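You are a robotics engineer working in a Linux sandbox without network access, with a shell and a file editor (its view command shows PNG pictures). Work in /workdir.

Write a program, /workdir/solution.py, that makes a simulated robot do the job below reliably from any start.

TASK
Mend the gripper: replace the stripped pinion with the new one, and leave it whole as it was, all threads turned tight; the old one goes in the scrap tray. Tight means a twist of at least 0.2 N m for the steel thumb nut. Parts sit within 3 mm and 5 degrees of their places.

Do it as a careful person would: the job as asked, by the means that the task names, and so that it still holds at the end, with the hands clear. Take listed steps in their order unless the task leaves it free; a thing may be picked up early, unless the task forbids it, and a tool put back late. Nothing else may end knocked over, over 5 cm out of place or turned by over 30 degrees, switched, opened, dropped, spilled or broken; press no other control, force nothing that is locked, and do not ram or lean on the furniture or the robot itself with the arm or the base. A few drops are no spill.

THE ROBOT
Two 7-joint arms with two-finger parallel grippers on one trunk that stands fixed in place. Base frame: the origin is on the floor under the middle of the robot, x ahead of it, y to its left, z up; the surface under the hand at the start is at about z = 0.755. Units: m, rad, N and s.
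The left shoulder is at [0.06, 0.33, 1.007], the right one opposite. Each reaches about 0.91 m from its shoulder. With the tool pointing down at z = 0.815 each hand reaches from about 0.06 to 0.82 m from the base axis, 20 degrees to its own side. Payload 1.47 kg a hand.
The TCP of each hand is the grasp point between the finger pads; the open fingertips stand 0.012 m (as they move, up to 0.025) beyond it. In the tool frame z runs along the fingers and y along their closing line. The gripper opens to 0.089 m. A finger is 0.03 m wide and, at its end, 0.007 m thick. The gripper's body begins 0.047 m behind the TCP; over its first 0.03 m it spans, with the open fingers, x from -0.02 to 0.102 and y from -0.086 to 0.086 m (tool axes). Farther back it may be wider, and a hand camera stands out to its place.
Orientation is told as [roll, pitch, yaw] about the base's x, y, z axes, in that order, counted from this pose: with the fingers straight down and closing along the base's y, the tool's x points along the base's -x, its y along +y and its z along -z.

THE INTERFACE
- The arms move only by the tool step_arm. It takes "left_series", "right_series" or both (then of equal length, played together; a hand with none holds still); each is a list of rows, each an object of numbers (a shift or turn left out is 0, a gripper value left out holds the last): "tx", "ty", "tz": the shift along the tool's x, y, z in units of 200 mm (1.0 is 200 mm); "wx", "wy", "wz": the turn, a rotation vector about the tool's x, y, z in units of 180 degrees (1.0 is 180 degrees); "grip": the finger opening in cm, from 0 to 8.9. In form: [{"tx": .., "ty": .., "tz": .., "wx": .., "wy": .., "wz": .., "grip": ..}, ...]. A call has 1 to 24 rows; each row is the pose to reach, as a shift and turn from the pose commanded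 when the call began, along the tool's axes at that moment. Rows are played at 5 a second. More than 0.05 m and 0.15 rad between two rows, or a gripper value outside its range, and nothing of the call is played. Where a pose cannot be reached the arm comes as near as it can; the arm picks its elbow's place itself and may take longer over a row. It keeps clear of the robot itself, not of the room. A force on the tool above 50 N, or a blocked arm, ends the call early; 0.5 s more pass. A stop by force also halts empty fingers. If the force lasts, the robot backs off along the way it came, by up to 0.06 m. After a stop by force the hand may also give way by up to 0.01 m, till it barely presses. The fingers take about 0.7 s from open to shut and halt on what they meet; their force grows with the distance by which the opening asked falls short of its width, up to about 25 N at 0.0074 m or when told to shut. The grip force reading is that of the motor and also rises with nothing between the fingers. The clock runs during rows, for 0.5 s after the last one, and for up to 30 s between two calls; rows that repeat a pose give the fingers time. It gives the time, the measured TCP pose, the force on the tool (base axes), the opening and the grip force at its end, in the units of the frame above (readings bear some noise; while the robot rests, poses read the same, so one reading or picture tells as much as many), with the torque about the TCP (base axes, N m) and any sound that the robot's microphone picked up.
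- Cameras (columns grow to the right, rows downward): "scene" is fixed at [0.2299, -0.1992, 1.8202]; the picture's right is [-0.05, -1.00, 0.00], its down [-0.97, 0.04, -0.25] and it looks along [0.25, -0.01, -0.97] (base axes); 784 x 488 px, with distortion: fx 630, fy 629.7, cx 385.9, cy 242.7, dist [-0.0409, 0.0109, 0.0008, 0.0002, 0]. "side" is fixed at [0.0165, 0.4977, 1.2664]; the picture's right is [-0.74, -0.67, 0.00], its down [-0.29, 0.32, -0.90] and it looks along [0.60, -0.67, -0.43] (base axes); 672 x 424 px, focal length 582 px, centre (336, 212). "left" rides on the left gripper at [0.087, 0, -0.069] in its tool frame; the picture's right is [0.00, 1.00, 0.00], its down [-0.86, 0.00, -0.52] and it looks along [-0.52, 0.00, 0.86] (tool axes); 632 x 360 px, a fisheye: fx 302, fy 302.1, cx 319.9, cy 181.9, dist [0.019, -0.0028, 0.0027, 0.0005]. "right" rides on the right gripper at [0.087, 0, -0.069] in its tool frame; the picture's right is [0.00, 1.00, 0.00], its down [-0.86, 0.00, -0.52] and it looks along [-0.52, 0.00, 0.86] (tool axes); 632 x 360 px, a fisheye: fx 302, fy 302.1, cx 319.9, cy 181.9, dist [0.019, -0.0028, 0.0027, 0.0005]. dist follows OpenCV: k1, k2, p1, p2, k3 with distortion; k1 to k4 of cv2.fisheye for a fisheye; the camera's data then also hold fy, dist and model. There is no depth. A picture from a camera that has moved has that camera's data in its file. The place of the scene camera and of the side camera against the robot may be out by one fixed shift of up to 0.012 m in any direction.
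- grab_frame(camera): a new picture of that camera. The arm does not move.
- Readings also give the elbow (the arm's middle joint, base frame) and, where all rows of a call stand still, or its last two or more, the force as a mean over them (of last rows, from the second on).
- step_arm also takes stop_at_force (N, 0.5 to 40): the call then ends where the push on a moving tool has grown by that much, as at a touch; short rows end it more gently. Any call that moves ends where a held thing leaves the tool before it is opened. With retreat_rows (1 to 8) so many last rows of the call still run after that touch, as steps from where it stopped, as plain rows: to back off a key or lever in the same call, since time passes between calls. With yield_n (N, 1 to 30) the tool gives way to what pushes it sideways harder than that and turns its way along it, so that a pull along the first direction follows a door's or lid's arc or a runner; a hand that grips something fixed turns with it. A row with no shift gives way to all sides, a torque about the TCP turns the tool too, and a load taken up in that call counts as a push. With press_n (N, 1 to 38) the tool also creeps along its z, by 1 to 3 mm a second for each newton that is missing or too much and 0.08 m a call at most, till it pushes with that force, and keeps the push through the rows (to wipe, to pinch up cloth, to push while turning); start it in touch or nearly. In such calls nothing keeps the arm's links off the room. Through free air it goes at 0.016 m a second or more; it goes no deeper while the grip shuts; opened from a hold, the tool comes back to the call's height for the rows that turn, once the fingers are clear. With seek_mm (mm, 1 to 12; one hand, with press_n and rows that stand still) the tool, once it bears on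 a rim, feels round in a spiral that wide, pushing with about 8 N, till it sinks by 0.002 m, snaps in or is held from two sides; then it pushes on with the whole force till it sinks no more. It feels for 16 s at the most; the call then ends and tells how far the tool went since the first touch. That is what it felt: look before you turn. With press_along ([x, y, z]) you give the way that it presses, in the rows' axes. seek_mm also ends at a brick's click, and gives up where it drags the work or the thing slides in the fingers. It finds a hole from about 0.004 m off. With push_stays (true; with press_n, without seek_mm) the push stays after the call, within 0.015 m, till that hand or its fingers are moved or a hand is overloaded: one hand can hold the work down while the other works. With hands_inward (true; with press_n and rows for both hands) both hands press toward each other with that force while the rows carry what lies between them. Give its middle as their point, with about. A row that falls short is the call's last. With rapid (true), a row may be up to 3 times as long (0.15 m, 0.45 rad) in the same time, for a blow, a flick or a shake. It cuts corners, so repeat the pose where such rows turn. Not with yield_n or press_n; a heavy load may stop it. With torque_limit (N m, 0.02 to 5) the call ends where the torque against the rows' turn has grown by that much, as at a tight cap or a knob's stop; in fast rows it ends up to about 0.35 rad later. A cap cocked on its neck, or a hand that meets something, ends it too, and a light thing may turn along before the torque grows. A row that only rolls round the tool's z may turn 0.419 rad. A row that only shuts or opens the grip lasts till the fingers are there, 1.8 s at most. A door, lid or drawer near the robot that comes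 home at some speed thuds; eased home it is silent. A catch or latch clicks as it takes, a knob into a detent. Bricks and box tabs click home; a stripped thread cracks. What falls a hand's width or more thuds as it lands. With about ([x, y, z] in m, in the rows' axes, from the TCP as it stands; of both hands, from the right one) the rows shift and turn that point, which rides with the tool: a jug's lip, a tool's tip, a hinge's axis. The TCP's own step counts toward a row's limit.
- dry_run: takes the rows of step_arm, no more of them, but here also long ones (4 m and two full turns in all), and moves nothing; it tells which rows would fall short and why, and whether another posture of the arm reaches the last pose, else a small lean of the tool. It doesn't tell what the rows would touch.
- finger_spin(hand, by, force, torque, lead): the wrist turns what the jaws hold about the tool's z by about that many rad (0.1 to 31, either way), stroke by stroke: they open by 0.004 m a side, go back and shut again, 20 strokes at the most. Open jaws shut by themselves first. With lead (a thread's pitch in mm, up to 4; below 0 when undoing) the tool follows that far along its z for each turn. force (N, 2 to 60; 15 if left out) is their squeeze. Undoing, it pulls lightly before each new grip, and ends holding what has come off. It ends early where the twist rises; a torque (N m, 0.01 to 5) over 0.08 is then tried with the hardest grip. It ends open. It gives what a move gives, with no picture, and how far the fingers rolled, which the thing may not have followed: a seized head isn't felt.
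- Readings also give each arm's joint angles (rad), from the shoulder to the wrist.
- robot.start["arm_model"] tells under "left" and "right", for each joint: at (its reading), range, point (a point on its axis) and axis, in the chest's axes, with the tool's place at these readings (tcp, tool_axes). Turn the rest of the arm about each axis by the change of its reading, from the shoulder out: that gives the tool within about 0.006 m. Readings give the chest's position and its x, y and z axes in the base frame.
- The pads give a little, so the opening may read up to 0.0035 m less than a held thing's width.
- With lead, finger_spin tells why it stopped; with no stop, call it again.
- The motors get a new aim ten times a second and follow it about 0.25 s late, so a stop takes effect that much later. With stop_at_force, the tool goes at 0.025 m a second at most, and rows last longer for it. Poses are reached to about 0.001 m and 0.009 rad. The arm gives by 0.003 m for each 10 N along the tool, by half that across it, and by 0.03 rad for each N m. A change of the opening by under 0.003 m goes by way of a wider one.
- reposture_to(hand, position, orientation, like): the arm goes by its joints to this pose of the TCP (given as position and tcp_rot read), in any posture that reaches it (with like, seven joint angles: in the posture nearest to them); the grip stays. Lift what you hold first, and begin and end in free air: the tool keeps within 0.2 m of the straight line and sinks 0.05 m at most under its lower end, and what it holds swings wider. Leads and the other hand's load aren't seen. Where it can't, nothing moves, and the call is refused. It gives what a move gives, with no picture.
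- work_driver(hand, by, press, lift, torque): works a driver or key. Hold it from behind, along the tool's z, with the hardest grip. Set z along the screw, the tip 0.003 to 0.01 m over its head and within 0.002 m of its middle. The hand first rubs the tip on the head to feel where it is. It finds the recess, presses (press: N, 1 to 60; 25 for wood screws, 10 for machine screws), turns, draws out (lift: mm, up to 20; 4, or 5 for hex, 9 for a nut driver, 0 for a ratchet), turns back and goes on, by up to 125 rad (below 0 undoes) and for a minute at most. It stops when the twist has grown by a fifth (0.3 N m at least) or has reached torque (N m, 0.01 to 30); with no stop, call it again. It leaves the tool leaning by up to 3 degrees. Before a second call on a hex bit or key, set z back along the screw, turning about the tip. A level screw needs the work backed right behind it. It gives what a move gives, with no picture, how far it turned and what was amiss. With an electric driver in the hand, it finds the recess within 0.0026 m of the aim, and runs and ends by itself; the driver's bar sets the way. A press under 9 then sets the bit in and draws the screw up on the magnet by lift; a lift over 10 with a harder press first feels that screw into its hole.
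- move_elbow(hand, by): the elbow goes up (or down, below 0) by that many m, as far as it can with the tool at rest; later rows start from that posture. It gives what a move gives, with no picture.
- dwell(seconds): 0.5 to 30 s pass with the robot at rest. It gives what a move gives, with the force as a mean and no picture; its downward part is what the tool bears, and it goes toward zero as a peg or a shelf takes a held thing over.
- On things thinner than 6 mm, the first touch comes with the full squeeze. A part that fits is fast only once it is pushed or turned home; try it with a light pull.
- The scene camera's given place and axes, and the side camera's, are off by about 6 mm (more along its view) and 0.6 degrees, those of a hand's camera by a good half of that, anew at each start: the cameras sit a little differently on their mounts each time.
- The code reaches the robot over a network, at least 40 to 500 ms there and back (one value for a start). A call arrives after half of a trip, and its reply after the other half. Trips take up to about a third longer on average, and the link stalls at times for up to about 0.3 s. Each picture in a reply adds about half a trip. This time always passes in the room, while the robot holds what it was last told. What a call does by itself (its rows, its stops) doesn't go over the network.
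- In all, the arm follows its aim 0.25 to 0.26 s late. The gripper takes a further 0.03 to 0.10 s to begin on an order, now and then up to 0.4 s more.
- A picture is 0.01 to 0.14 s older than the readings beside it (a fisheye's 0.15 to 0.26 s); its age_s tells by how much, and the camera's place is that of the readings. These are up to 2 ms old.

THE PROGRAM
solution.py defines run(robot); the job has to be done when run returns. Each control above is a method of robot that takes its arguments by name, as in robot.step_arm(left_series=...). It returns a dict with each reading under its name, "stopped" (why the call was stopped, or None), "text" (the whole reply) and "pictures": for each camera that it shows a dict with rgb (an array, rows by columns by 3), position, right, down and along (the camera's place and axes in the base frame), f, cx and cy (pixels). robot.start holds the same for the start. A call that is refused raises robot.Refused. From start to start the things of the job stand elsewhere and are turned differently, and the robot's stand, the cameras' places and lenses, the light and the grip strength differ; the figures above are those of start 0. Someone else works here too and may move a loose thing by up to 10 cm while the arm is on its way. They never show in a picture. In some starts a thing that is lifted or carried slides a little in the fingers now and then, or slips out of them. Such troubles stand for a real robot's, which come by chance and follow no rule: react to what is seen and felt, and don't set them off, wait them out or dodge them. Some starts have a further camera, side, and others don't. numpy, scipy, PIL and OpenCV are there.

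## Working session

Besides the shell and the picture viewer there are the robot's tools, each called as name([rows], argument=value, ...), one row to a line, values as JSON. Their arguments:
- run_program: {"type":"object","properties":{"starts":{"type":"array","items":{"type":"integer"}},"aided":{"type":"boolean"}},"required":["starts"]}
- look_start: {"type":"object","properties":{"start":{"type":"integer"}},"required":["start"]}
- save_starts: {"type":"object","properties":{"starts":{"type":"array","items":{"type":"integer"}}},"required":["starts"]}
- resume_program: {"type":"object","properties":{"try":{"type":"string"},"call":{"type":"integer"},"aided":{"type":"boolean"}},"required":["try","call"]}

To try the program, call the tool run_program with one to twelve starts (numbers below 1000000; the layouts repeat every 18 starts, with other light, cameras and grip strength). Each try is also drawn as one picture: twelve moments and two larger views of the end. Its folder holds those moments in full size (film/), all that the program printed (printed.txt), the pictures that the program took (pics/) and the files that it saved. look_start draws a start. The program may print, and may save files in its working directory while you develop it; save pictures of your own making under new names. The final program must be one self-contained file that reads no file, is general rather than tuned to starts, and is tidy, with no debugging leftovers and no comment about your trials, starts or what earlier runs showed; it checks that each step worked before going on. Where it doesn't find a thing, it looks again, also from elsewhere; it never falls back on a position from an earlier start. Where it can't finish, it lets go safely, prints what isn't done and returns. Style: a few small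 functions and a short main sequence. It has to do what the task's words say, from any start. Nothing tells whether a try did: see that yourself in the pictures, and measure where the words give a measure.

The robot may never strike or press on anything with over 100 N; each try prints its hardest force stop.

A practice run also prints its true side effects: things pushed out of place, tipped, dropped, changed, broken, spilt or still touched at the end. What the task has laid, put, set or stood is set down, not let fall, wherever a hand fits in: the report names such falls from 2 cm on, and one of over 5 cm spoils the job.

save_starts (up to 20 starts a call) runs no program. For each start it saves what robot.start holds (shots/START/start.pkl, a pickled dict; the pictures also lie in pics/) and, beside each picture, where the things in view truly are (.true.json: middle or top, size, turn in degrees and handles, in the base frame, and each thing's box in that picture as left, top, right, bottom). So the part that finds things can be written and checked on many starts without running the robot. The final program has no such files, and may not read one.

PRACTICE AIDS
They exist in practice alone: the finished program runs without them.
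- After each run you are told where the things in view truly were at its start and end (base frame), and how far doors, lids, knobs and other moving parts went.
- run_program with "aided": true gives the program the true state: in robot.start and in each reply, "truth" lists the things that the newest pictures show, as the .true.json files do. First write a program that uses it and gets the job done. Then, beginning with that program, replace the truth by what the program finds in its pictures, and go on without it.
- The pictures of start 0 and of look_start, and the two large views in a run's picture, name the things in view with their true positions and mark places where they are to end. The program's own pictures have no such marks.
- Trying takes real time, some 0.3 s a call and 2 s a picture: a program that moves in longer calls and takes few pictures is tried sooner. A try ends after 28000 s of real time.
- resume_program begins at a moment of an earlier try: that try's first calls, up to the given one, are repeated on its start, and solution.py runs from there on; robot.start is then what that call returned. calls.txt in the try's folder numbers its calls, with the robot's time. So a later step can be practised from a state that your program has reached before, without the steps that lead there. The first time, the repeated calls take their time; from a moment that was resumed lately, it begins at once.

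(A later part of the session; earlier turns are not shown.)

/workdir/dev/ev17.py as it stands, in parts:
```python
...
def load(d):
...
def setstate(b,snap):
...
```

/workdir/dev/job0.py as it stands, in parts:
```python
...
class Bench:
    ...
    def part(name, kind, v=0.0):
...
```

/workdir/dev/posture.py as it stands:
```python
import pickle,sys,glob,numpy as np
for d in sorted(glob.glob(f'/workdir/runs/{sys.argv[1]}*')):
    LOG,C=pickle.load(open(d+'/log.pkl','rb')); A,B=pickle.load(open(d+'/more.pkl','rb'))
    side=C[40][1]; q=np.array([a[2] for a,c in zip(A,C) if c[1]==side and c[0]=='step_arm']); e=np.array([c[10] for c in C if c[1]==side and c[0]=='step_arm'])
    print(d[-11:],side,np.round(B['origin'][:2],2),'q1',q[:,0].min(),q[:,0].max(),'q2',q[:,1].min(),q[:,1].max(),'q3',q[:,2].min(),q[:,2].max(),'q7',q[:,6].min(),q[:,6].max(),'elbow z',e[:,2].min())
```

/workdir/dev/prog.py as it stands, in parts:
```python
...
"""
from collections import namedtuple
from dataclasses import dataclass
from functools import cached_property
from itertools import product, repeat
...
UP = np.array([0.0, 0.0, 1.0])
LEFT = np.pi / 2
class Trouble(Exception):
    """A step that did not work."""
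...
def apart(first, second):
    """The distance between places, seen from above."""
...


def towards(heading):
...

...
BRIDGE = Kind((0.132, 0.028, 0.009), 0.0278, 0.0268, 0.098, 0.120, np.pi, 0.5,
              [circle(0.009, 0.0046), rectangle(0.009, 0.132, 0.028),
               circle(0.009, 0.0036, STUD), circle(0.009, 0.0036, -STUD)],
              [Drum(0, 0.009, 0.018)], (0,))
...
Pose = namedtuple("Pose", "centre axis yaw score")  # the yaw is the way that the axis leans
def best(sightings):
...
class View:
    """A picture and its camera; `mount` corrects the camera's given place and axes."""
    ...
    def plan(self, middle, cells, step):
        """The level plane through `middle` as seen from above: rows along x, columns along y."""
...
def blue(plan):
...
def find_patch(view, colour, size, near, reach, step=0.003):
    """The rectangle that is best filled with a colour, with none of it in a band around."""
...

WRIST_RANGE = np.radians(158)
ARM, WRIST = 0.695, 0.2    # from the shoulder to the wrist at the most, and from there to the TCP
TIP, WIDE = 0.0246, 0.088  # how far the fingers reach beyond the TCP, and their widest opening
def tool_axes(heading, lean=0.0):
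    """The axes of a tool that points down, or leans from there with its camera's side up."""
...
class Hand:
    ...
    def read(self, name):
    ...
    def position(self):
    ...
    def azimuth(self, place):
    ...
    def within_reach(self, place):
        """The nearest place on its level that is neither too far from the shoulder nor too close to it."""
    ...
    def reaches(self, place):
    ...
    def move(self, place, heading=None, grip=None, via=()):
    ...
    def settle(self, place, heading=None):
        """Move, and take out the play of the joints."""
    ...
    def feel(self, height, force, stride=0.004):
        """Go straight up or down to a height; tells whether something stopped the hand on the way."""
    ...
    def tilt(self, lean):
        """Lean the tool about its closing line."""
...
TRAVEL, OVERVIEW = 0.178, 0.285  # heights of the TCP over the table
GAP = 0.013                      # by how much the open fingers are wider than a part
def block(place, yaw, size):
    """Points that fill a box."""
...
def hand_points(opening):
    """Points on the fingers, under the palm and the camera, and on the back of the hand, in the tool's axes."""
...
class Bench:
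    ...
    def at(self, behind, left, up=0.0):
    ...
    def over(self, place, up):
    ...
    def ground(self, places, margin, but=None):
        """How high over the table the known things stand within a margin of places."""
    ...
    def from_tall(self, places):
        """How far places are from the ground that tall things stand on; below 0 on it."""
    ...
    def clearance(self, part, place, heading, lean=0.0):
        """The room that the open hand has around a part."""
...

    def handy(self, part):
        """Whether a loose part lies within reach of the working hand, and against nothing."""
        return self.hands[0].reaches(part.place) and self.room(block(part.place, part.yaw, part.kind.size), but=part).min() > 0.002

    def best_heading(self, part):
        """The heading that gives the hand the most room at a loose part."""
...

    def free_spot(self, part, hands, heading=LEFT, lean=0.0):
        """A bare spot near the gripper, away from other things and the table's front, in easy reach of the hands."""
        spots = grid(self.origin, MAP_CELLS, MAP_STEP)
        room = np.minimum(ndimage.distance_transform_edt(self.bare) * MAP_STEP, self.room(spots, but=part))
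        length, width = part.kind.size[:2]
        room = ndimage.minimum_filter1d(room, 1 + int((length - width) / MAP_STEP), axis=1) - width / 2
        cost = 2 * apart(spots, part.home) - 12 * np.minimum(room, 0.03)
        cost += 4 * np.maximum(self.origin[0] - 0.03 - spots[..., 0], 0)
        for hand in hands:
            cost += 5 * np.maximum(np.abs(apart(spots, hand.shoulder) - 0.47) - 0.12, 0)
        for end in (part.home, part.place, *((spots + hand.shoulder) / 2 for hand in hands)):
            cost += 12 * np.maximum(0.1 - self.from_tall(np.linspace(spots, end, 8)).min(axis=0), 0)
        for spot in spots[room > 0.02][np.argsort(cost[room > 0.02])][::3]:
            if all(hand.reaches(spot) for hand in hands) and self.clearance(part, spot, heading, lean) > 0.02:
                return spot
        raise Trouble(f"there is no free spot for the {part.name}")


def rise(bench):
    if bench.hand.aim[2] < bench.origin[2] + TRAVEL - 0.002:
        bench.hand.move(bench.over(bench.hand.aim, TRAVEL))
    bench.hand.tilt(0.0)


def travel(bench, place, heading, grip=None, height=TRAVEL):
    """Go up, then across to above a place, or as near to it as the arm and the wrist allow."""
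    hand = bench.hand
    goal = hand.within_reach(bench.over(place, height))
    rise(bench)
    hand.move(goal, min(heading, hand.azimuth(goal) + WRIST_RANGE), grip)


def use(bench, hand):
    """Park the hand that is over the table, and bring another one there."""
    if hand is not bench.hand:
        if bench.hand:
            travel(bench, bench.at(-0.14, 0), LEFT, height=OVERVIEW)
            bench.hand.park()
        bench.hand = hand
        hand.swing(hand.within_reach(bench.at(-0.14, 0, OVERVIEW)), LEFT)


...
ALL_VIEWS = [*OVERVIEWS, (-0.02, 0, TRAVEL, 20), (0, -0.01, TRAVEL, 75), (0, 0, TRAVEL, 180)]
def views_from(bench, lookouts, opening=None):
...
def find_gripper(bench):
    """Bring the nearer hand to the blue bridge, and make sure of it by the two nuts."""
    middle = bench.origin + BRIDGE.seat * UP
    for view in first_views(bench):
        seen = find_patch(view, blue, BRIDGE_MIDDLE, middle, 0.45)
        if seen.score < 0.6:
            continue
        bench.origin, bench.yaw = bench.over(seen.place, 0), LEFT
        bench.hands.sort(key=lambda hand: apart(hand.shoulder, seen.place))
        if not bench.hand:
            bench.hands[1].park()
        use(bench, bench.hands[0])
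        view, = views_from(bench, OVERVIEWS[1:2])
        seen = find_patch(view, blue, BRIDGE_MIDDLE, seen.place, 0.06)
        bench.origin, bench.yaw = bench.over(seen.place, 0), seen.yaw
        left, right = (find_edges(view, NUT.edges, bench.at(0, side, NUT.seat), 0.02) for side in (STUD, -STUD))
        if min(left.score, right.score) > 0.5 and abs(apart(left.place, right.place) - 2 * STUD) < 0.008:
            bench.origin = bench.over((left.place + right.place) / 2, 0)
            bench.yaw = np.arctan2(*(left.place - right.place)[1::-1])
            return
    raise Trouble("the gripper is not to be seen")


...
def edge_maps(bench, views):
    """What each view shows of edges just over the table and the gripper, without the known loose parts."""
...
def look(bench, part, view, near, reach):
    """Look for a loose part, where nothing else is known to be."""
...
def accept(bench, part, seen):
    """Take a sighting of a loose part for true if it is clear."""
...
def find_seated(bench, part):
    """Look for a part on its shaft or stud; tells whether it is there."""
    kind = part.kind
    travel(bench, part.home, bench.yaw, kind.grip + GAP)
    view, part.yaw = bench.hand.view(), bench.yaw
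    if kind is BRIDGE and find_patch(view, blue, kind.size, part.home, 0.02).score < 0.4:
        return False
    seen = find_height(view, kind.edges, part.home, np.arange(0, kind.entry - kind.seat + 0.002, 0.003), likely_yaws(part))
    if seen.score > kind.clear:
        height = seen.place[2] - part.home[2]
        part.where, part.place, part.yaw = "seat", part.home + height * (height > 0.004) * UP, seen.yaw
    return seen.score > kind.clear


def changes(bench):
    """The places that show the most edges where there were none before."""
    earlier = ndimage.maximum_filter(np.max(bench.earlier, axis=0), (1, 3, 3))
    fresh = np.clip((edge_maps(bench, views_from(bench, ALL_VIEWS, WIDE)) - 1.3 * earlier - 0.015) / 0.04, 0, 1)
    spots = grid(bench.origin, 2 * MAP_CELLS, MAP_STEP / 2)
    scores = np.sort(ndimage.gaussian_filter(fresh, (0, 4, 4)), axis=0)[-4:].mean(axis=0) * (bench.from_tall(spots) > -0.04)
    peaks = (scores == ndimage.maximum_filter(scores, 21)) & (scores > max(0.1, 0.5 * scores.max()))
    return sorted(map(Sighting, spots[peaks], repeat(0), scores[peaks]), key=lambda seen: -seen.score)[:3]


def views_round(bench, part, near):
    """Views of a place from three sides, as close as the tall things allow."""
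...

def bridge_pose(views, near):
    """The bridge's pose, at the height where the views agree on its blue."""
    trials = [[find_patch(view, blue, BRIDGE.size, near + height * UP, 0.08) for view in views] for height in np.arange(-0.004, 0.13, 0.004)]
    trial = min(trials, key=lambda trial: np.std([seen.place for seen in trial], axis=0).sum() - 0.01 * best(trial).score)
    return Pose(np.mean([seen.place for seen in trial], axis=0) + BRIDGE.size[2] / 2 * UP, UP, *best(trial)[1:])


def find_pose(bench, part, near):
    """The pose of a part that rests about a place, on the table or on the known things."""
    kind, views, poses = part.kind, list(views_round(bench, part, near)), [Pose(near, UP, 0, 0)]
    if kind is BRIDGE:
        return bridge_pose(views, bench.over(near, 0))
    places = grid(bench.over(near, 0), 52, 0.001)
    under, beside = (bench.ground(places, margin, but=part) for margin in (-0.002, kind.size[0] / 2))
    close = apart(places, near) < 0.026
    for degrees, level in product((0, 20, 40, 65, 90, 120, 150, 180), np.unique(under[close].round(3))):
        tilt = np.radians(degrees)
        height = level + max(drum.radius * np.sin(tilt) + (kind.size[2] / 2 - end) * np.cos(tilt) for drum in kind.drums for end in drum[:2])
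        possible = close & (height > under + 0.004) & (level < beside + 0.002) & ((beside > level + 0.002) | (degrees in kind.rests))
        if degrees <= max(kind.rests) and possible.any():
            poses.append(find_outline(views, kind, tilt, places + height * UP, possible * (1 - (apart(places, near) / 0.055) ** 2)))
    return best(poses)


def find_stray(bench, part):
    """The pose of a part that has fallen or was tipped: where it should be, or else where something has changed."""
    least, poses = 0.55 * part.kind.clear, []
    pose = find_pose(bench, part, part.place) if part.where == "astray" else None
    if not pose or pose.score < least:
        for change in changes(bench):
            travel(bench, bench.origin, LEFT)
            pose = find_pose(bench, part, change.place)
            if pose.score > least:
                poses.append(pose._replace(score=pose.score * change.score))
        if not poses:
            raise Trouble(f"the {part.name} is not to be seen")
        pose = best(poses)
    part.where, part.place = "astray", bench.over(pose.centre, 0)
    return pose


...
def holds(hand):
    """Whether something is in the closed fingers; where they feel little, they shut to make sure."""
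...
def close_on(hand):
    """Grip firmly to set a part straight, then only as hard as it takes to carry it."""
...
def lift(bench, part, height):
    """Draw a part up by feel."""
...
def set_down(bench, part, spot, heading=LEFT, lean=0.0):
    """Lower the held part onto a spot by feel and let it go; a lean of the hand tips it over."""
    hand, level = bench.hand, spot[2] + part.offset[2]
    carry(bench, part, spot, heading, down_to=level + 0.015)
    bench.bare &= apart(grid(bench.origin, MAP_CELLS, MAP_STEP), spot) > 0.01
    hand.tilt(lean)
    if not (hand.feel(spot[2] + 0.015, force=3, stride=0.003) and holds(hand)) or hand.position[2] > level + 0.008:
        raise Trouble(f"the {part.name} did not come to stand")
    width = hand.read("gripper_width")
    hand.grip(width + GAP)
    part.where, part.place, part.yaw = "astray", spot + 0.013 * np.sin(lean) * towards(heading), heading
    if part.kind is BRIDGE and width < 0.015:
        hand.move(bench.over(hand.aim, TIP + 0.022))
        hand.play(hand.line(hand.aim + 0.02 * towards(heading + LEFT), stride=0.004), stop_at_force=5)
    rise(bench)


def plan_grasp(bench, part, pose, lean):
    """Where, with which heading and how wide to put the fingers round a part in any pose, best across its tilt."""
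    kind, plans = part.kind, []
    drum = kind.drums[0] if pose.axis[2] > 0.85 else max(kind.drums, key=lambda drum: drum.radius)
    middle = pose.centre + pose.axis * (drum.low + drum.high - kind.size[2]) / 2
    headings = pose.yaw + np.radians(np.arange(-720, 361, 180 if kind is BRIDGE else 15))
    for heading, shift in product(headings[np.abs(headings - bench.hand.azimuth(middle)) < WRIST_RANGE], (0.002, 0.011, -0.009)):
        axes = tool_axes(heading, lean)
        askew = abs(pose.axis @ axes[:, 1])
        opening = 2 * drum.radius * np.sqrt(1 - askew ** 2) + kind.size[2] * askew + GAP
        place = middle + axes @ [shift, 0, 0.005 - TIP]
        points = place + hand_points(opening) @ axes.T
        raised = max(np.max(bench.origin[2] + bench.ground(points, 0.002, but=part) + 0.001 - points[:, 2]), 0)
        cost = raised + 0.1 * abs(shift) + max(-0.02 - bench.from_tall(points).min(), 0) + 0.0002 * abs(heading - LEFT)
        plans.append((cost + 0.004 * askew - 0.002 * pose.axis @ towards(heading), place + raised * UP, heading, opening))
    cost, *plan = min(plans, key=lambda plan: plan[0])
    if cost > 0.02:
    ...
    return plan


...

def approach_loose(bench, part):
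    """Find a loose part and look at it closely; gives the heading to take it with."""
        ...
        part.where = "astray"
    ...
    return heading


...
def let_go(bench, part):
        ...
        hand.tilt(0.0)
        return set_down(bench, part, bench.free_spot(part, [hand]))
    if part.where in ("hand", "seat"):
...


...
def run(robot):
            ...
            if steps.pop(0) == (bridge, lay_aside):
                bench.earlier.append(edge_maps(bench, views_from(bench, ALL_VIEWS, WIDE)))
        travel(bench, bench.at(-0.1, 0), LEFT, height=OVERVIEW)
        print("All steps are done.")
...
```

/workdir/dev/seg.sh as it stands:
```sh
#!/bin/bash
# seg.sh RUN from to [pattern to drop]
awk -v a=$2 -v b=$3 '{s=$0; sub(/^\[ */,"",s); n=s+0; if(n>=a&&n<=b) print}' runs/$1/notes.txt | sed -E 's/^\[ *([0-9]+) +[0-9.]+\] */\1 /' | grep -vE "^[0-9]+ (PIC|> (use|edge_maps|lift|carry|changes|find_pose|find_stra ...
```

```bash
cd /workdir && cat > /tmp/b.py <<'E'
import sys; sys.path.insert(0,'/workdir/dev')
from ev17 import *
for d in sorted(glob.glob('/workdir/runs/027*')+glob.glob('/workdir/runs/031*')):
    LOG,C,B,b=load(d); out=[]
    for l in LOG:
        if l['tag']=='find_seated' and l['part']=='bridge':
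            t=[x for x in C[l['call']][9] or C[l['call']-1][9] if x[0]=='bearing bridge']
            home=b.at(0,0,BRIDGE.seat); v=View(l,b.hand.mount)
            s=[find_patch(v,blue,BRIDGE.size,home,r).score for r in (0.02,0.005)]
            if s[0]>.3: out.append((np.round(np.array(t[0][1:4])-home-.0045*UP,3).tolist() if t else None,np.round(s,2).tolist()))
    print(d[-8:],[(o[0] if o[0] and np.abs(o[0]).max()>.002 else 'ok',[round(x,2) for x in o[1]]) for o in out])
E
OMP_NUM_THREADS=1 python /tmp/b.py
```

```text
_start65 [('ok', [0.95, 0.95]), ('ok', [0.95, 0.95])]
_start66 [('ok', [0.95, 0.95]), ('ok', [0.95, 0.95])]
_start67 [('ok', [0.96, 0.96]), ('ok', [0.95, 0.95])]
_start68 [('ok', [0.94, 0.94]), ('ok', [0.94, 0.94])]
_start69 [('ok', [0.96, 0.96])]
_start71 [('ok', [0.96, 0.96])]
_start73 [('ok', [0.8, 0.8]), ('ok', [0.81, 0.81])]
_start74 [('ok', [0.96, 0.96])]
_start75 [('ok', [0.96, 0.96]), ('ok', [0.96, 0.96])]
_start77 [('ok', [0.95, 0.95]), ('ok', [0.95, 0.95])]
_start82 [('ok', [0.95, 0.95]), ('ok', [0.96, 0.96])]
_start88 [('ok', [0.92, 0.92])]
1_start0 [('ok', [0.95, 0.95]), ('ok', [0.96, 0.96])]
_start10 [('ok', [0.96, 0.96])]
_start11 [('ok', [0.96, 0.96]), ([-0.024, 0.014, -0.029], [0.66, 0.26]), ([-0.024, 0.014, -0.029], [0.65, 0.26]), ([-0.024, 0.014, -0.029], [0.68, 0.27])]
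_start12 [('ok', [0.95, 0.95]), ('ok', [0.95, 0.95])]
_start13 [('ok', [0.95, 0.95]), ('ok', [0.95, 0.95])]
_start15 [('ok', [0.96, 0.96]), ('ok', [0.96, 0.96]), ('ok', [0.96, 0.96])]
1_start3 [('ok', [0.9, 0.9])]
1_start5 [('ok', [0.95, 0.95])]
```

```bash
cd /workdir && W=190 dev/seg.sh 031_start13 640 712 | head -50; grep -E "PIC" runs/031_start13/notes.txt | awk '{s=$0; sub(/^\[ */,"",s); n=s+0; if(n>=655&&n<=705) printf "%d:%s ", n, $NF}'
```

```text
640 RESULT stripped pinion [-0.12, -0.003, 0.025] (120.0, 58)
640 > take stripped pinion(lost [0.6198, -0.12, 0.8151] 89)
640 > find_seated stripped pinion(lost [0.6198, -0.12, 0.8151] 89)
642 = find_height <[0.6185, -0.12, 0.8631] yaw 34.8 s 0.27>  cpu 1.7
642 < find_seated False stripped pinion(lost [0.6198, -0.12, 0.8151] 90) TRUE off [-119.8, -3.0, -47.1] yaw 120.0 tilt 58 cpu 1.8
642 > approach_loose stripped pinion(lost [0.6198, -0.12, 0.8151] 90)
642 > recover stripped pinion(lost [0.6198, -0.12, 0.8151] 90)
659 < changes <[0.4758, -0.15, 0.7551] yaw 0.0 s 0.78>  
666 < find_pose <[0.4718, -0.168, 0.7697] tilt 120 yaw 28 s 0.48> TRUE [28, 45, 10] tilt 58 cpu 10.4
666 < find_stray <[0.4718, -0.168, 0.7697] tilt 120 yaw 28 s 0.37>  cpu 11.3
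666 > move_stray stripped pinion(astray [0.4718, -0.168, 0.7551] 90) <[0.4718, -0.168, 0.7697] tilt 120 yaw 28 s 0.37>
666 = plan_grasp [0.4682, -0.1699, 0.7947] 0.4833 0.0490  
674 = free_spot [0.5478, -0.432, 0.7551]  
674 > set_down stripped pinion(hand [0.4718, -0.168, 0.7551] 90) [0.5478, -0.432, 0.7551] 1.5708 1.1868
676 STOP [0.5489, -0.4326, 0.7797] stopped in row 15 (right hand): the force on the tool changed by as much as was asked; the commanded pose now 
680 < set_down None stripped pinion(astray [0.5478, -0.4199, 0.7551] 90) TRUE off [-47.8, 296.9, 12.9] yaw 120.0 tilt 58 
686 < find_pose <[0.5493, -0.4099, 0.7671] tilt 0 yaw 6 s 0.53> TRUE [-49, 287, 13] tilt 58 cpu 4.8
686 < find_stray <[0.5493, -0.4099, 0.7671] tilt 0 yaw 6 s 0.53>  cpu 4.8
688 = look <[0.5493, -0.4097, 0.7551] yaw 52.8 s 0.89>  
688 = accept True stripped pinion(astray [0.5493, -0.4097, 0.7551] 53) TRUE off [-49.3, 286.7, 12.9] yaw 120.0 tilt 58 
691 = look <[0.549, -0.4107, 0.7551] yaw 52.4 s 1.12>  
691 = accept True stripped pinion(table [0.549, -0.4107, 0.7551] 52) TRUE off [-49.0, 287.7, 12.9] yaw 120.0 tilt 58 
691 < approach_loose 1.5708  cpu 16.9
691 > reach_for stripped pinion(table [0.549, -0.4107, 0.7551] 52) 1.5708
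697 = find_edges <[0.5492, -0.4105, 0.7551] yaw 52.4 s 1.46>  
697 < take None offset [0.0006, -0.0003, 0.038] turn -37.6 cpu 18.7
697 OUTCOME OK stripped pinion attempts 1 calls 57 tilt 58
697 > scrap stripped pinion(hand [0.549, -0.4107, 0.7551] 52)
699 = find_tray True  
699 > set_down stripped pinion(hand [0.549, -0.4107, 0.7551] 52) [0.5798, 0.09, 0.7591]
700 STOP [0.5804, 0.09, 0.797] stopped in row 7 (right hand): the force on the tool changed by as much as was asked; the commanded pose now l
703 < set_down None stripped pinion(astray [0.5798, 0.09, 0.7591] 90) TRUE off [-79.8, -213.0, 8.9] yaw 120.0 tilt 58 
704 = find_tray True  
704 = look <[0.5803, 0.0911, 0.7591] yaw 52.5 s 0.90>  
704 = accept True stripped pinion(table [0.5803, 0.0911, 0.7591] 53) TRUE off [-80.3, -214.1, 8.9] yaw 120.0 tilt 58 
704 > take new pinion(table [0.5138, -0.2648, 0.7551] -3)
704 > approach_loose new pinion(table [0.5138, -0.2648, 0.7551] -3)
704 > find_loose new pinion(table [0.5138, -0.2648, 0.7551] -3)
706 = look <[0.5137, -0.2652, 0.7551] yaw -3.5 s 0.92>  
706 = accept True new pinion(table [0.5137, -0.2652, 0.7551] -3) TRUE off [0.3, 0.2, -0.1] yaw 176.0 tilt 0 
706 < find_loose True  
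709 = look <[0.5136, -0.2654, 0.7551] yaw -3.6 s 1.14>  
709 = accept True new pinion(table [0.5136, -0.2654, 0.7551] -4) TRUE off [0.4, 0.4, -0.1] yaw 176.0 tilt 0 
709 < approach_loose 1.5708  
709 > reach_for new pinion(table [0.5136, -0.2654, 0.7551] -4) 1.5708
656:168 658:169 661:170 663:171 665:172 681:173 683:174 685:175 687:176 690:177 696:178 698:179 703:180 705:181 
```

```bash
cd /workdir && cp dev/prog.py dev/prog_031.py && python - <<'E'
import re
s=open('dev/prog.py').read()
def rep(a,b,n=1):
    global s
    assert s.count(a)==n,(s.count(a),a)
    s=s.replace(a,b)

rep('''    def handy(self, part):
        """Whether a loose part lies within reach of the working hand, and against nothing."""
        return self.hands[0].reaches(part.place) and self.room(block(part.place, part.yaw, part.kind.size), but=part).min() > 0.002

''','')
rep('''    def free_spot(self''','''    def handy(self, part, room=0.002):
        """Whether the hand can simply take a loose part: it is within reach, and has room around it."""
        return (self.hand.reaches(part.place) and self.clearance(part, part.place, self.best_heading(part)) > 0.002
                and self.room(block(part.place, part.yaw, part.kind.size), but=part).min() > room)

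    def free_spot(self''')
rep('''    """Park the hand that is over the table, and bring another one there."""
    if hand is not bench.hand:
''','''    """Bring a hand over the table, afresh if its arm has wound up, and park the one that was there."""
    if hand is not bench.hand or abs(hand.read("joint angles")[2]) > 1.2:
''')
rep('''find_patch(view, blue, kind.size, part.home, 0.02).score < 0.4''','''find_patch(view, blue, kind.size, part.home, 0.005).score < 0.5''')

rep('''    scores = np.sort(ndimage.gaussian_filter(fresh, (0, 4, 4)), axis=0)[-4:].mean(axis=0) * (bench.from_tall(spots) > -0.04)
    peaks = (scores == ndimage.maximum_filter(scores, 21)) & (scores > max(0.1, 0.5 * scores.max()))
''','''    scores = np.sort(ndimage.gaussian_filter(fresh, (0, 4, 4)), axis=0)[-4:].mean(axis=0)
    scores *= (bench.from_tall(spots) > -0.04) * (1 - apart(spots, bench.origin))
    peaks = (scores == ndimage.maximum_filter(scores, 21)) & (scores > max(0.15, 0.5 * scores.max()))
''')

rep('''def bridge_pose(views, near):
    """The bridge's pose, at the height where the views agree on its blue."""
    trials = [[find_patch(view, blue, BRIDGE.size, near + height * UP, 0.08) for view in views] for height in np.arange(-0.004, 0.13, 0.004)]
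    trial = min(trials, key=lambda trial: np.std([seen.place for seen in trial], axis=0).sum() - 0.01 * best(trial).score)
    return Pose(np.mean([seen.place for seen in trial], axis=0) + BRIDGE.size[2] / 2 * UP, UP, *best(trial)[1:])
''','''def bridge_pose(bench, bridge, views, near):
    """The bridge's pose: flat on the table, or else at the height where the views agree on its blue."""
    seen = best(look(bench, bridge, view, near, 0.08) for view in views)
    if seen.score < 1:
        trials = ([find_patch(view, blue, BRIDGE.size, near + height * UP, 0.08) for view in views]
                  for height in np.arange(-0.004, 0.13, 0.004))
        trial = min(trials, key=lambda trial: np.std([seen.place for seen in trial], axis=0).sum() - 0.01 * best(trial).score)
        seen = best(trial)._replace(place=np.mean([seen.place for seen in trial], axis=0))
    return Pose(seen.place + BRIDGE.size[2] / 2 * UP, UP, seen.yaw, seen.score)
''')
rep('return bridge_pose(views, bench.over(near, 0))','return bridge_pose(bench, part, views, bench.over(near, 0))')

rep('''        for change in changes(bench):
            travel(bench, bench.origin, LEFT)
            pose = find_pose(bench, part, change.place)
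            if pose.score > least:
                poses.append(pose._replace(score=pose.score * change.score))
''','''        for change in changes(bench):
            with suppress(Trouble):
                travel(bench, bench.origin, LEFT)
                pose = find_pose(bench, part, change.place)
                if pose.score > least:
                    poses.append(pose._replace(score=pose.score * change.score))
''')
rep('from collections import namedtuple\n','from collections import namedtuple\nfrom contextlib import suppress\n')
rep('"astray", spot + 0.013 * np.sin(lean) * towards(heading), heading','"astray", spot, heading')

a=s.index('def plan_grasp('); b=s.index('def approach_loose(')
s=s[:a]+'''def tipped(pose, heading, lean):
    """The lean of the hand that stands a part upright, once it is taken with this heading and lean."""
    return lean + np.arctan2(pose.axis @ towards(heading) + 0.01, pose.axis[2])


def plan_grasp(bench, part, pose):
    """The place, heading, lean and opening that put the fingers round a part in any pose, best across its tilt."""
    kind, hand, plans = part.kind, bench.hand, []
    drum = kind.drums[0] if pose.axis[2] > 0.85 else max(kind.drums, key=lambda drum: drum.radius)
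    middle = pose.centre + pose.axis * (drum.low + drum.high - kind.size[2]) / 2
    headings = pose.yaw + np.radians(np.arange(-720, 361, 180 if kind is BRIDGE else 15))
    leans, shifts = ([0], [0, 0.04, -0.04]) if kind is BRIDGE else ([-10, 0, 25, 45], [0.002, 0.011, -0.009])
    for heading, lean, shift in product(headings[np.abs(headings - hand.azimuth(middle)) < WRIST_RANGE], np.radians(leans), shifts):
        axes = tool_axes(heading, lean)
        askew = abs(pose.axis @ axes[:, 1])
        opening = 2 * drum.radius * np.sqrt(1 - askew ** 2) + kind.size[2] * askew + GAP
        place = middle + axes @ [shift, 0, 0.005 - TIP]
        points = place + np.vstack([hand_points(opening), block(TIP * UP, 0, (0.03, opening, 0))]) @ axes.T
        raised, safe = (max(np.max(bench.origin[2] + bench.ground(points, margin, but=part) + 0.001 - points[:, 2]), 0)
                        for margin in (0.001, 0.005))
        if raised < 0.007 and bench.from_tall(points).min() > -0.035 and hand.reaches(place - WRIST * (axes[:, 2] + UP)):
            left_over = abs(tipped(pose, heading, lean) - np.clip(tipped(pose, heading, lean), 0, MOST_LEAN))
            cost = raised + 0.3 * safe + 0.1 * abs(shift) + max(-0.02 - bench.from_tall(points).min(), 0)
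            cost += 0.004 * askew + 0.003 * left_over + 0.002 * abs(lean) + 0.0002 * abs(heading - LEFT)
            plans.append((cost, place + raised * UP, heading, lean, opening))
    if not plans:
        raise Trouble(f"there is no room for the fingers at the {part.name}")
    return min(plans, key=lambda plan: plan[0])[1:]


def move_stray(bench, part, pose):
    """Take a part as it lies and set it down on a free spot, tipped towards upright."""
    hands = [hand for hand in bench.hands if hand.reaches(pose.centre + 0.02 * UP)]
    if not hands:
        raise Trouble(f"the {part.name} is out of reach")
    use(bench, hands[0])
    hand, (place, heading, lean, opening) = bench.hand, plan_grasp(bench, part, pose)
    travel(bench, place, heading, opening)
    hand.tilt(lean)
    if not hand.feel(place[2] + 0.03, force=5):
        hand.settle(place + 0.03 * UP)
        hand.feel(place[2], force=4, stride=0.003)
    if hand.position[2] > place[2] + 0.012:
        raise Trouble(f"the fingers met something at the {part.name}")
    close_on(hand)
    if not holds(hand):
        part.where = "lost"
        raise Trouble(f"the fingers missed the {part.name}")
    lift(bench, part, hand.position[2] + 0.02)
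    part.where, part.offset, part.turn = "hand", (TIP + 0.6 * part.kind.size[0]) * UP, 0.0
    hand.tilt(0.0)
    heading, lean = -hand.sign * LEFT, np.clip(tipped(pose, heading, lean), 0, MOST_LEAN)
    set_down(bench, part, bench.free_spot(part, {hand, bench.hands[0]}, heading, lean), heading, lean)


def recover(bench, part):
    """Move and tip a part until it stands upright, free and within reach."""
    for room in (0.03, *repeat(0.002, 4)):
        use(bench, bench.hands[0])
        pose = find_stray(bench, part)
        if pose.axis[2] > 0.99:
            view = next(views_round(bench, part, part.place))
            if accept(bench, part, look(bench, part, view, part.place, 0.012)) and bench.handy(part, room):
                part.where = "table"
                return
        move_stray(bench, part, pose)
    raise Trouble(f"the {part.name} does not stay upright")


'''+s[b:]
rep('''WRIST_RANGE = np.radians(158)
''','''WRIST_RANGE, MOST_LEAN = np.radians([158, 68])
''')
rep('''                bench.earlier.append(edge_maps(bench, views_from(bench, ALL_VIEWS, WIDE)))
        travel''','''                use(bench, bench.hands[0])
                bench.earlier.append(edge_maps(bench, views_from(bench, ALL_VIEWS, WIDE)))
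        travel''')
open('dev/prog.py','w').write(s)
E
grep -n "0.6 \* part.kind.size" dev/prog.py
```

```text
958:    part.where, part.offset, part.turn = "hand", (TIP + 0.6 * part.kind.size[0]) * UP, 0.0
```

```bash
cd /workdir && cat > dev/ev18.py <<'E'
"""offline: where a grasp is found"""
import sys; sys.path.insert(0,'/workdir/dev')
from ev17 import *
import time
LOG,C,B,b=load('/workdir/runs/031_start0'); setstate(b,B['snaps'][0])
for p in b.parts: p.where='gone' if p.name in ('new pinion','left nut') else p.where
part=b.parts[0]
t0=time.time()
for u in np.arange(.13,-.145,-.02):
    row=''
    for v in np.arange(.0,.32,.015):
        pl=b.at(u,v); g=b.ground(pl,-.002)
        if b.ground(pl,.0125)>g+.001 and g<.02: row+='   #'; continue
        part.place=pl+g*UP
        if g==0 and b.handy(part): row+='   .'; continue
        try:
            place,h,l,o=plan_grasp(b,part,Pose(pl+(g+.007)*UP,UP,0,1)); row+=f'{np.degrees(l):4.0f}'
        except Trouble: row+='   X'
    print(f'{u:6.2f}',row)
print(time.time()-t0)
E
OMP_NUM_THREADS=1 timeout 550 python dev/ev18.py
```

```text
  0.13   25  25  25  25  25  25  25  25  25  25  45  45  45  45  45  45  45  45  45   X   X   X
  0.11    0   X   X   X   X  25  25  25  25  25  25  25  25  45  45  45  45  45  45  45  45   X
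  0.09    #   #   #   #   #   #   #  25 -10  25  25  25  25  25  25  45  45  45  45  45  45  45
  0.07    #   #   #   #   0   0   #   0 -10 -10 -10  25  25  25  25  25  25  45  45  45  45  45
  0.05  -10 -10   #   #   #   #   #   0  45 -10 -10 -10 -10  25  25  25  25  25  25  45  45  45
  0.03    0   0   0   0   0   #   # -10 -10  25 -10 -10 -10 -10  25  25  25  25  25  25  45  45
  0.01    0   0   0  25   0   #   # -10 -10   #   #   #   #   #   #   #   #   #   #  25  25  25
 -0.01    0   0   0  25   0   #   # -10 -10   #   #   0   0   0   0   0 -10   #   #  25  25  25
 -0.03    0   0   0   0   0   #   # -10 -10   #   #   0   0   0   0   0   0   #   #  25  25  25
 -0.05    #   #   X   #   #   #   #   0   0   #   #   0   0   0   0   0   0   #   #  25 -10  25
 -0.07    X   #   0   # -10 -10   .   .   .   #   #   0   0   0   0   0   0   #   #  25 -10 -10
 -0.09    0   #   0   #   .   .   .   .   .   #   #   #   #   #   #   #   #   #   #   .   . -10
 -0.11    .   #   0   #   .   .   .   .   .   .   .   0   0   0   0   0   0   0   .   .   .   .
 -0.13    .   0   .   .   .   .   .   .   .   .   .   .   .   .   .   .   .   .   .   .   .   .
180.3492681980133
```

```bash
cd /workdir && python - <<'E'
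s=open('dev/prog.py').read()
def rep(a,b,n=1):
    global s
    assert s.count(a)==n,(s.count(a),a)
    s=s.replace(a,b)
rep('''def rise(bench):
    if bench.hand.aim[2] < bench.origin[2] + TRAVEL - 0.002:
        bench.hand.move(bench.over(bench.hand.aim, TRAVEL))
    bench.hand.tilt(0.0)
''','''def rise(bench):
    """Go straight up, then point the tool down."""
    hand = bench.hand
    if hand.aim[2] < bench.origin[2] + TRAVEL - 0.002:
        hand.move(bench.over(hand.aim, TRAVEL))
    if hand.lean:
        hand.move(hand.within_reach(hand.aim))
        hand.tilt(0.0)
''')
rep('''    hands = [hand for hand in bench.hands if hand.reaches(pose.centre + 0.02 * UP)]
    if not hands:
        raise Trouble(f"the {part.name} is out of reach")
    use(bench, hands[0])
''','''    use(bench, min(bench.hands, key=lambda hand: apart(pose.centre, hand.within_reach(pose.centre)).round(3)))
''')
rep('''    hand.tilt(lean)
    if not hand.feel(place[2] + 0.03, force=5):
''','''    hand.tilt(lean)
    hand.move(bench.over(place, TRAVEL))
    if not hand.feel(place[2] + 0.03, force=5):
''')
rep('''UP, 0.0
    hand.tilt(0.0)
''','''UP, 0.0
''')
rep('''        hand.tilt(0.0)
        return set_down''','''        return set_down''')
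rep('''    hand = bench.hand
    points = np.vstack([hand_points(part.kind.grip)''','''    hand = bench.hand
    if hand.lean:
        rise(bench)
    points = np.vstack([hand_points(part.kind.grip)''')
rep('there is no room for the fingers at the {part.name}','the fingers cannot get at the {part.name}')
open('dev/prog.py','w').write(s)
E
cat dev/prog.py dev/spy.py > solution.py && python -c "import ast;ast.parse(open('solution.py').read())"
```

```text
(no output)
```

run_program(starts=[95,100,104,105,91,92,107,93,96,97,98,99], aided=true)

```text
start 95: the program ran to its end; ended at 842 s after 446 calls; force stops 0; side effects: none; picture: runs/032_start95/film.png
truly, at the start (base frame, m): pinion middle [0.51, 0.238, 0.771], turned -94.0 degrees; bearing bridge middle [0.42, 0.23, 0.857], turned -90.0 degrees; steel thumb nut middle [0.42, 0.282, 0.869], turned -90.0 degrees; steel thumb nut middle [0.42, 0.178, 0.869], turned -90.0 degrees; stripped pinion middle [0.42, 0.23, 0.827], turned -90.0 degrees; scrap top [0.38, 0.44, 0.759], turned -90.0 degrees; scrap tray middle [0.38, 0.44, 0.769], turned -90.0 degrees; gripper leaflet middle [0.501, -0.081, 0.888], turned -87.0 degrees
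truly, at the end (base frame, m): pinion middle [0.42, 0.23, 0.827], turned 179.0 degrees; bearing bridge middle [0.42, 0.229, 0.857], turned -90.0 degrees; steel thumb nut middle [0.42, 0.282, 0.869], turned 48.0 degrees; steel thumb nut middle [0.42, 0.178, 0.869], turned 2.0 degrees; stripped pinion middle [0.38, 0.442, 0.771], turned -90.0 degrees; scrap top [0.38, 0.44, 0.759], turned -90.0 degrees; scrap tray middle [0.38, 0.44, 0.769], turned -90.0 degrees; gripper leaflet middle [0.501, -0.081, 0.888], turned -87.0 degrees
All steps are done.

start 100: the program ran to its end; ended at 940 s after 508 calls; force stops 0; side effects: none; picture: runs/032_start100/film.png
truly, at the start (base frame, m): pinion middle [0.445, -0.241, 0.767], turned -167.0 degrees; bronze sleeve middle [0.62, 0.03, 0.845], turned -90.0 degrees; bearing bridge middle [0.62, 0.03, 0.857], turned -90.0 degrees; steel thumb nut middle [0.62, 0.082, 0.869], turned -90.0 degrees; steel thumb nut middle [0.62, -0.022, 0.869], turned -90.0 degrees; stripped pinion middle [0.62, 0.03, 0.827], turned -90.0 degrees; scrap top [0.604, 0.166, 0.764], turned -11.0 degrees; scrap tray middle [0.604, 0.167, 0.773], turned -11.0 degrees; gripper leaflet middle [0.78, -0.288, 0.888], turned -89.0 degrees
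truly, at the end (base frame, m): pinion middle [0.62, 0.03, 0.827], turned -178.0 degrees; bronze sleeve middle [0.62, 0.03, 0.845], turned -90.0 degrees; bearing bridge middle [0.62, 0.03, 0.857], turned -90.0 degrees; steel thumb nut middle [0.62, 0.082, 0.869], turned 98.0 degrees; steel thumb nut middle [0.62, -0.022, 0.869], turned 38.0 degrees; stripped pinion middle [0.604, 0.144, 0.777], turned -97.0 degrees; scrap top [0.604, 0.166, 0.764], turned -11.0 degrees; scrap tray middle [0.604, 0.167, 0.773], turned -11.0 degrees
Starting afresh, as the new pinion is no longer there.
All steps are done.

start 104: the program ran to its end; ended at 672 s after 364 calls; force stops 0; side effects: none; picture: runs/032_start104/film.png
truly, at the start (base frame, m): pinion middle [0.365, -0.259, 0.767], turned -143.0 degrees; bronze sleeve middle [0.47, -0.07, 0.845], turned -90.0 degrees; bearing bridge middle [0.47, -0.07, 0.857], turned -90.0 degrees; steel thumb nut middle [0.47, -0.018, 0.869], turned -90.0 degrees; steel thumb nut middle [0.47, -0.122, 0.869], turned -90.0 degrees; stripped pinion middle [0.47, -0.07, 0.827], turned -90.0 degrees; scrap top [0.47, 0.073, 0.759], turned 178.0 degrees; gripper leaflet middle [0.571, -0.381, 0.888], turned -92.0 degrees; scrap tray middle [0.47, 0.073, 0.769], turned 178.0 degrees
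truly, at the end (base frame, m): pinion middle [0.47, -0.07, 0.827], turned 180.0 degrees; bronze sleeve middle [0.47, -0.07, 0.845], turned -90.0 degrees; bearing bridge middle [0.47, -0.07, 0.857], turned -90.0 degrees; steel thumb nut middle [0.47, -0.018, 0.869], turned 144.0 degrees; steel thumb nut middle [0.47, -0.122, 0.869], turned 171.0 degrees; stripped pinion middle [0.469, 0.073, 0.771], turned -90.0 degrees; scrap top [0.47, 0.073, 0.759], turned 178.0 degrees; scrap tray middle [0.47, 0.073, 0.769], turned 178.0 degrees; gripper leaflet middle [0.571, -0.381, 0.888], turned -92.0 degrees
All steps are done.

start 105: the program ran to its end; ended at 857 s after 473 calls; force stops 0; side effects: none; picture: runs/032_start105/film.png
truly, at the start (base frame, m): pinion middle [0.419, -0.088, 0.767], turned -120.0 degrees; bronze sleeve middle [0.52, 0.08, 0.845], turned -90.0 degrees; bearing bridge middle [0.52, 0.08, 0.857], turned -90.0 degrees; steel thumb nut middle [0.52, 0.132, 0.869], turned -90.0 degrees; steel thumb nut middle [0.52, 0.028, 0.869], turned -90.0 degrees; stripped pinion middle [0.52, 0.08, 0.827], turned -90.0 degrees; scrap top [0.48, 0.29, 0.759], turned -90.0 degrees; scrap tray middle [0.48, 0.29, 0.769], turned -90.0 degrees; gripper leaflet middle [0.669, -0.225, 0.888], turned -90.0 degrees
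truly, at the end (base frame, m): pinion middle [0.52, 0.08, 0.827], turned -90.0 degrees; bronze sleeve middle [0.52, 0.08, 0.845], turned -90.0 degrees; bearing bridge middle [0.52, 0.08, 0.857], turned -90.0 degrees; steel thumb nut middle [0.52, 0.132, 0.869], turned 113.0 degrees; steel thumb nut middle [0.52, 0.028, 0.869], turned -3.0 degrees; stripped pinion middle [0.48, 0.289, 0.771], turned -90.0 degrees; scrap top [0.48, 0.29, 0.759], turned -90.0 degrees; scrap tray middle [0.48, 0.29, 0.769], turned -90.0 degrees; gripper leaflet middle [0.669, -0.225, 0.888], turned -90.0 degrees
All steps are done.

start 91: the program ran to its end; ended at 883 s after 385 calls; force stops 0; side effects: none; picture: runs/032_start91/film.png
truly, at the start (base frame, m): pinion middle [0.56, -0.319, 0.767], turned -78.0 degrees; bronze sleeve middle [0.57, -0.07, 0.845], turned -90.0 degrees; bearing bridge middle [0.57, -0.07, 0.857], turned -90.0 degrees; steel thumb nut middle [0.57, -0.018, 0.869], turned -90.0 degrees; steel thumb nut middle [0.57, -0.122, 0.869], turned -90.0 degrees; stripped pinion middle [0.57, -0.07, 0.827], turned -90.0 degrees; scrap top [0.546, 0.073, 0.763], turned -8.0 degrees; scrap tray middle [0.546, 0.074, 0.773], turned -8.0 degrees; gripper leaflet middle [0.731, -0.365, 0.888], turned -89.0 degrees
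truly, at the end (base frame, m): pinion middle [0.57, -0.07, 0.827], turned -89.0 degrees; bronze sleeve middle [0.57, -0.07, 0.845], turned -90.0 degrees; bearing bridge middle [0.57, -0.07, 0.857], turned -90.0 degrees; steel thumb nut middle [0.57, -0.018, 0.869], turned 55.0 degrees; steel thumb nut middle [0.57, -0.122, 0.869], turned 86.0 degrees; stripped pinion middle [0.546, 0.076, 0.775], turned -90.0 degrees; scrap top [0.546, 0.073, 0.763], turned -8.0 degrees; scrap tray middle [0.546, 0.074, 0.773], turned -8.0 degrees; gripper leaflet middle [0.731, -0.365, 0.888], turned -89.0 degrees
All steps are done.

start 92: the program ran to its end; ended at 991 s after 527 calls; force stops 0; side effects: none; picture: runs/032_start92/film.png
truly, at the start (base frame, m): pinion middle [0.506, -0.244, 0.767], turned 65.0 degrees; bearing bridge middle [0.62, -0.02, 0.857], turned -90.0 degrees; steel thumb nut middle [0.62, 0.032, 0.869], turned -90.0 degrees; steel thumb nut middle [0.62, -0.072, 0.869], turned -90.0 degrees; stripped pinion middle [0.62, -0.02, 0.827], turned -90.0 degrees; scrap top [0.608, 0.127, 0.763], turned 78.0 degrees; scrap tray middle [0.608, 0.128, 0.773], turned 78.0 degrees; gripper leaflet middle [0.742, -0.324, 0.888], turned -96.0 degrees
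truly, at the end (base frame, m): pinion middle [0.62, -0.02, 0.827], turned 90.0 degrees; bearing bridge middle [0.62, -0.019, 0.857], turned -91.0 degrees; steel thumb nut middle [0.62, 0.032, 0.869], turned 86.0 degrees; steel thumb nut middle [0.62, -0.072, 0.869], turned 127.0 degrees; stripped pinion middle [0.591, 0.114, 0.776], turned -90.0 degrees; scrap top [0.608, 0.127, 0.763], turned 78.0 degrees; scrap tray middle [0.608, 0.128, 0.773], turned 78.0 degrees; gripper leaflet middle [0.742, -0.324, 0.888], turned -96.0 degrees
Starting afresh, as the right hand was stopped in row 9 (right hand): the held thing left the tool; the commanded pose is now the measured one.
Starting afresh, as the fingers missed the right nut.
Starting afresh, as the fingers cannot get at the right nut.
All steps are done.

start 107: the program ran to its end; ended at 977 s after 459 calls; force stops 0; side effects: none; picture: runs/032_start107/film.png
truly, at the start (base frame, m): pinion middle [0.478, -0.314, 0.767], turned -96.0 degrees; bronze sleeve middle [0.62, -0.07, 0.845], turned -90.0 degrees; bearing bridge middle [0.62, -0.07, 0.857], turned -90.0 degrees; steel thumb nut middle [0.62, -0.018, 0.869], turned -90.0 degrees; steel thumb nut middle [0.62, -0.122, 0.869], turned -90.0 degrees; stripped pinion middle [0.62, -0.07, 0.827], turned -90.0 degrees; scrap top [0.58, 0.14, 0.759], turned -90.0 degrees; scrap tray middle [0.58, 0.14, 0.769], turned -90.0 degrees
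truly, at the end (base frame, m): pinion middle [0.62, -0.07, 0.827], turned -91.0 degrees; bronze sleeve middle [0.62, -0.07, 0.845], turned -90.0 degrees; bearing bridge middle [0.62, -0.07, 0.857], turned -90.0 degrees; steel thumb nut middle [0.62, -0.018, 0.869], turned 24.0 degrees; steel thumb nut middle [0.62, -0.122, 0.869], turned 63.0 degrees; stripped pinion middle [0.575, 0.136, 0.771], turned -90.0 degrees; scrap top [0.58, 0.14, 0.759], turned -90.0 degrees; scrap tray middle [0.58, 0.14, 0.769], turned -90.0 degrees; gripper leaflet middle [0.773, -0.38, 0.888], turned -94.0 degrees
Starting afresh, as the right hand was stopped in row 12 (right hand): the held thing left the tool; the commanded pose is now the measured one.
All steps are done.

start 93: the program ran to its end; ended at 742 s after 436 calls; force stops 0; side effects: none; picture: runs/032_start93/film.png
truly, at the start (base frame, m): pinion middle [0.477, -0.061, 0.767], turned -10.0 degrees; bronze sleeve middle [0.52, 0.08, 0.845], turned -90.0 degrees; bearing bridge middle [0.52, 0.08, 0.857], turned -90.0 degrees; steel thumb nut middle [0.52, 0.132, 0.869], turned -90.0 degrees; steel thumb nut middle [0.52, 0.028, 0.869], turned -90.0 degrees; stripped pinion middle [0.52, 0.08, 0.827], turned -90.0 degrees; scrap top [0.48, 0.29, 0.759], turned -90.0 degrees; scrap tray middle [0.48, 0.29, 0.769], turned -90.0 degrees; gripper leaflet middle [0.658, -0.223, 0.888], turned -87.0 degrees
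truly, at the end (base frame, m): pinion middle [0.52, 0.08, 0.827], turned -90.0 degrees; bronze sleeve middle [0.52, 0.08, 0.845], turned -90.0 degrees; bearing bridge middle [0.52, 0.08, 0.857], turned -90.0 degrees; steel thumb nut middle [0.52, 0.132, 0.869], turned 112.0 degrees; steel thumb nut middle [0.52, 0.028, 0.869], turned -20.0 degrees; stripped pinion middle [0.479, 0.292, 0.771], turned -90.0 degrees; scrap top [0.48, 0.29, 0.759], turned -90.0 degrees; scrap tray middle [0.48, 0.29, 0.769], turned -90.0 degrees; gripper leaflet middle [0.658, -0.223, 0.888], turned -87.0 degrees
Starting afresh, as the right nut is not held as it should be.
All steps are done.

start 96: the program ran to its end; ended at 722 s after 403 calls; force stops 0; side effects: none; picture: runs/032_start96/film.png
truly, at the start (base frame, m): pinion middle [0.419, -0.191, 0.767], turned 96.0 degrees; bronze sleeve middle [0.52, -0.02, 0.845], turned -90.0 degrees; bearing bridge middle [0.52, -0.02, 0.857], turned -90.0 degrees; steel thumb nut middle [0.52, 0.032, 0.869], turned -90.0 degrees; steel thumb nut middle [0.52, -0.072, 0.869], turned -90.0 degrees; stripped pinion middle [0.52, -0.02, 0.827], turned -90.0 degrees; scrap top [0.48, 0.19, 0.759], turned -90.0 degrees; gripper leaflet middle [0.628, -0.323, 0.888], turned -95.0 degrees; scrap tray middle [0.48, 0.19, 0.769], turned -90.0 degrees
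truly, at the end (base frame, m): pinion middle [0.52, -0.02, 0.827], turned 90.0 degrees; bronze sleeve middle [0.52, -0.02, 0.845], turned -90.0 degrees; bearing bridge middle [0.52, -0.019, 0.857], turned -90.0 degrees; steel thumb nut middle [0.52, 0.032, 0.869], turned 158.0 degrees; steel thumb nut middle [0.52, -0.072, 0.869], turned 26.0 degrees; stripped pinion middle [0.481, 0.19, 0.771], turned -90.0 degrees; scrap top [0.48, 0.19, 0.759], turned -90.0 degrees; scrap tray middle [0.48, 0.19, 0.769], turned -90.0 degrees; gripper leaflet middle [0.628, -0.323, 0.888], turned -95.0 degrees
All steps are done.

start 97: the program ran to its end; ended at 753 s after 391 calls; force stops 0; side effects: none; picture: runs/032_start97/film.png
truly, at the start (base frame, m): pinion middle [0.369, -0.2, 0.767], turned 51.0 degrees; bronze sleeve middle [0.47, -0.07, 0.845], turned -90.0 degrees; bearing bridge middle [0.47, -0.07, 0.857], turned -90.0 degrees; steel thumb nut middle [0.47, -0.018, 0.869], turned -90.0 degrees; steel thumb nut middle [0.47, -0.122, 0.869], turned -90.0 degrees; stripped pinion middle [0.47, -0.07, 0.827], turned -90.0 degrees; scrap top [0.43, 0.14, 0.759], turned -90.0 degrees; gripper leaflet middle [0.605, -0.383, 0.888], turned -93.0 degrees; scrap tray middle [0.43, 0.14, 0.769], turned -90.0 degrees
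truly, at the end (base frame, m): pinion middle [0.47, -0.07, 0.827], turned 91.0 degrees; bronze sleeve middle [0.47, -0.07, 0.845], turned -90.0 degrees; bearing bridge middle [0.47, -0.07, 0.857], turned -90.0 degrees; steel thumb nut middle [0.47, -0.018, 0.869], turned 146.0 degrees; steel thumb nut middle [0.47, -0.122, 0.869], turned 147.0 degrees; stripped pinion middle [0.429, 0.141, 0.771], turned -90.0 degrees; scrap top [0.43, 0.141, 0.759], turned -90.0 degrees; scrap tray middle [0.43, 0.141, 0.769], turned -90.0 degrees; gripper leaflet middle [0.605, -0.383, 0.888], turned -93.0 degrees
All steps are done.

start 98: the program ran to its end; ended at 849 s after 490 calls; force stops 0; side effects: none; picture: runs/032_start98/film.png
truly, at the start (base frame, m): pinion middle [0.539, -0.131, 0.767], turned -76.0 degrees; bronze sleeve middle [0.62, 0.03, 0.845], turned -90.0 degrees; bearing bridge middle [0.62, 0.03, 0.857], turned -90.0 degrees; steel thumb nut middle [0.62, 0.082, 0.869], turned -90.0 degrees; steel thumb nut middle [0.62, -0.022, 0.869], turned -90.0 degrees; stripped pinion middle [0.62, 0.03, 0.827], turned -90.0 degrees; scrap top [0.58, 0.24, 0.759], turned -90.0 degrees; scrap tray middle [0.58, 0.24, 0.769], turned -90.0 degrees
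truly, at the end (base frame, m): pinion middle [0.62, 0.03, 0.827], turned -89.0 degrees; bronze sleeve middle [0.62, 0.03, 0.845], turned -90.0 degrees; bearing bridge middle [0.62, 0.031, 0.857], turned -90.0 degrees; steel thumb nut middle [0.62, 0.082, 0.869], turned 88.0 degrees; steel thumb nut middle [0.62, -0.022, 0.869], turned 26.0 degrees; stripped pinion middle [0.58, 0.241, 0.771], turned -90.0 degrees; scrap top [0.58, 0.24, 0.759], turned -90.0 degrees; scrap tray middle [0.58, 0.24, 0.769], turned -90.0 degrees; gripper leaflet middle [0.741, -0.276, 0.888], turned -87.0 degrees
Starting afresh, as the new pinion is no longer there.
All steps are done.

start 99: the program ran to its end; ended at 688 s after 396 calls; force stops 0; side effects: none; picture: runs/032_start99/film.png
truly, at the start (base frame, m): pinion middle [0.47, -0.107, 0.767], turned -68.0 degrees; bearing bridge middle [0.57, -0.02, 0.857], turned -90.0 degrees; steel thumb nut middle [0.57, 0.032, 0.869], turned -90.0 degrees; steel thumb nut middle [0.57, -0.072, 0.869], turned -90.0 degrees; stripped pinion middle [0.57, -0.02, 0.827], turned -90.0 degrees; scrap top [0.53, 0.19, 0.759], turned -90.0 degrees; scrap tray middle [0.53, 0.19, 0.769], turned -90.0 degrees
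truly, at the end (base frame, m): pinion middle [0.57, -0.02, 0.827], turned -90.0 degrees; bearing bridge middle [0.57, -0.021, 0.857], turned -89.0 degrees; steel thumb nut middle [0.57, 0.032, 0.869], turned 119.0 degrees; steel thumb nut middle [0.57, -0.072, 0.869], turned 165.0 degrees; stripped pinion middle [0.525, 0.185, 0.771], turned -90.0 degrees; scrap top [0.531, 0.191, 0.759], turned -90.0 degrees; scrap tray middle [0.531, 0.191, 0.769], turned -90.0 degrees; gripper leaflet middle [0.712, -0.327, 0.888], turned -89.0 degrees
All steps are done.
```

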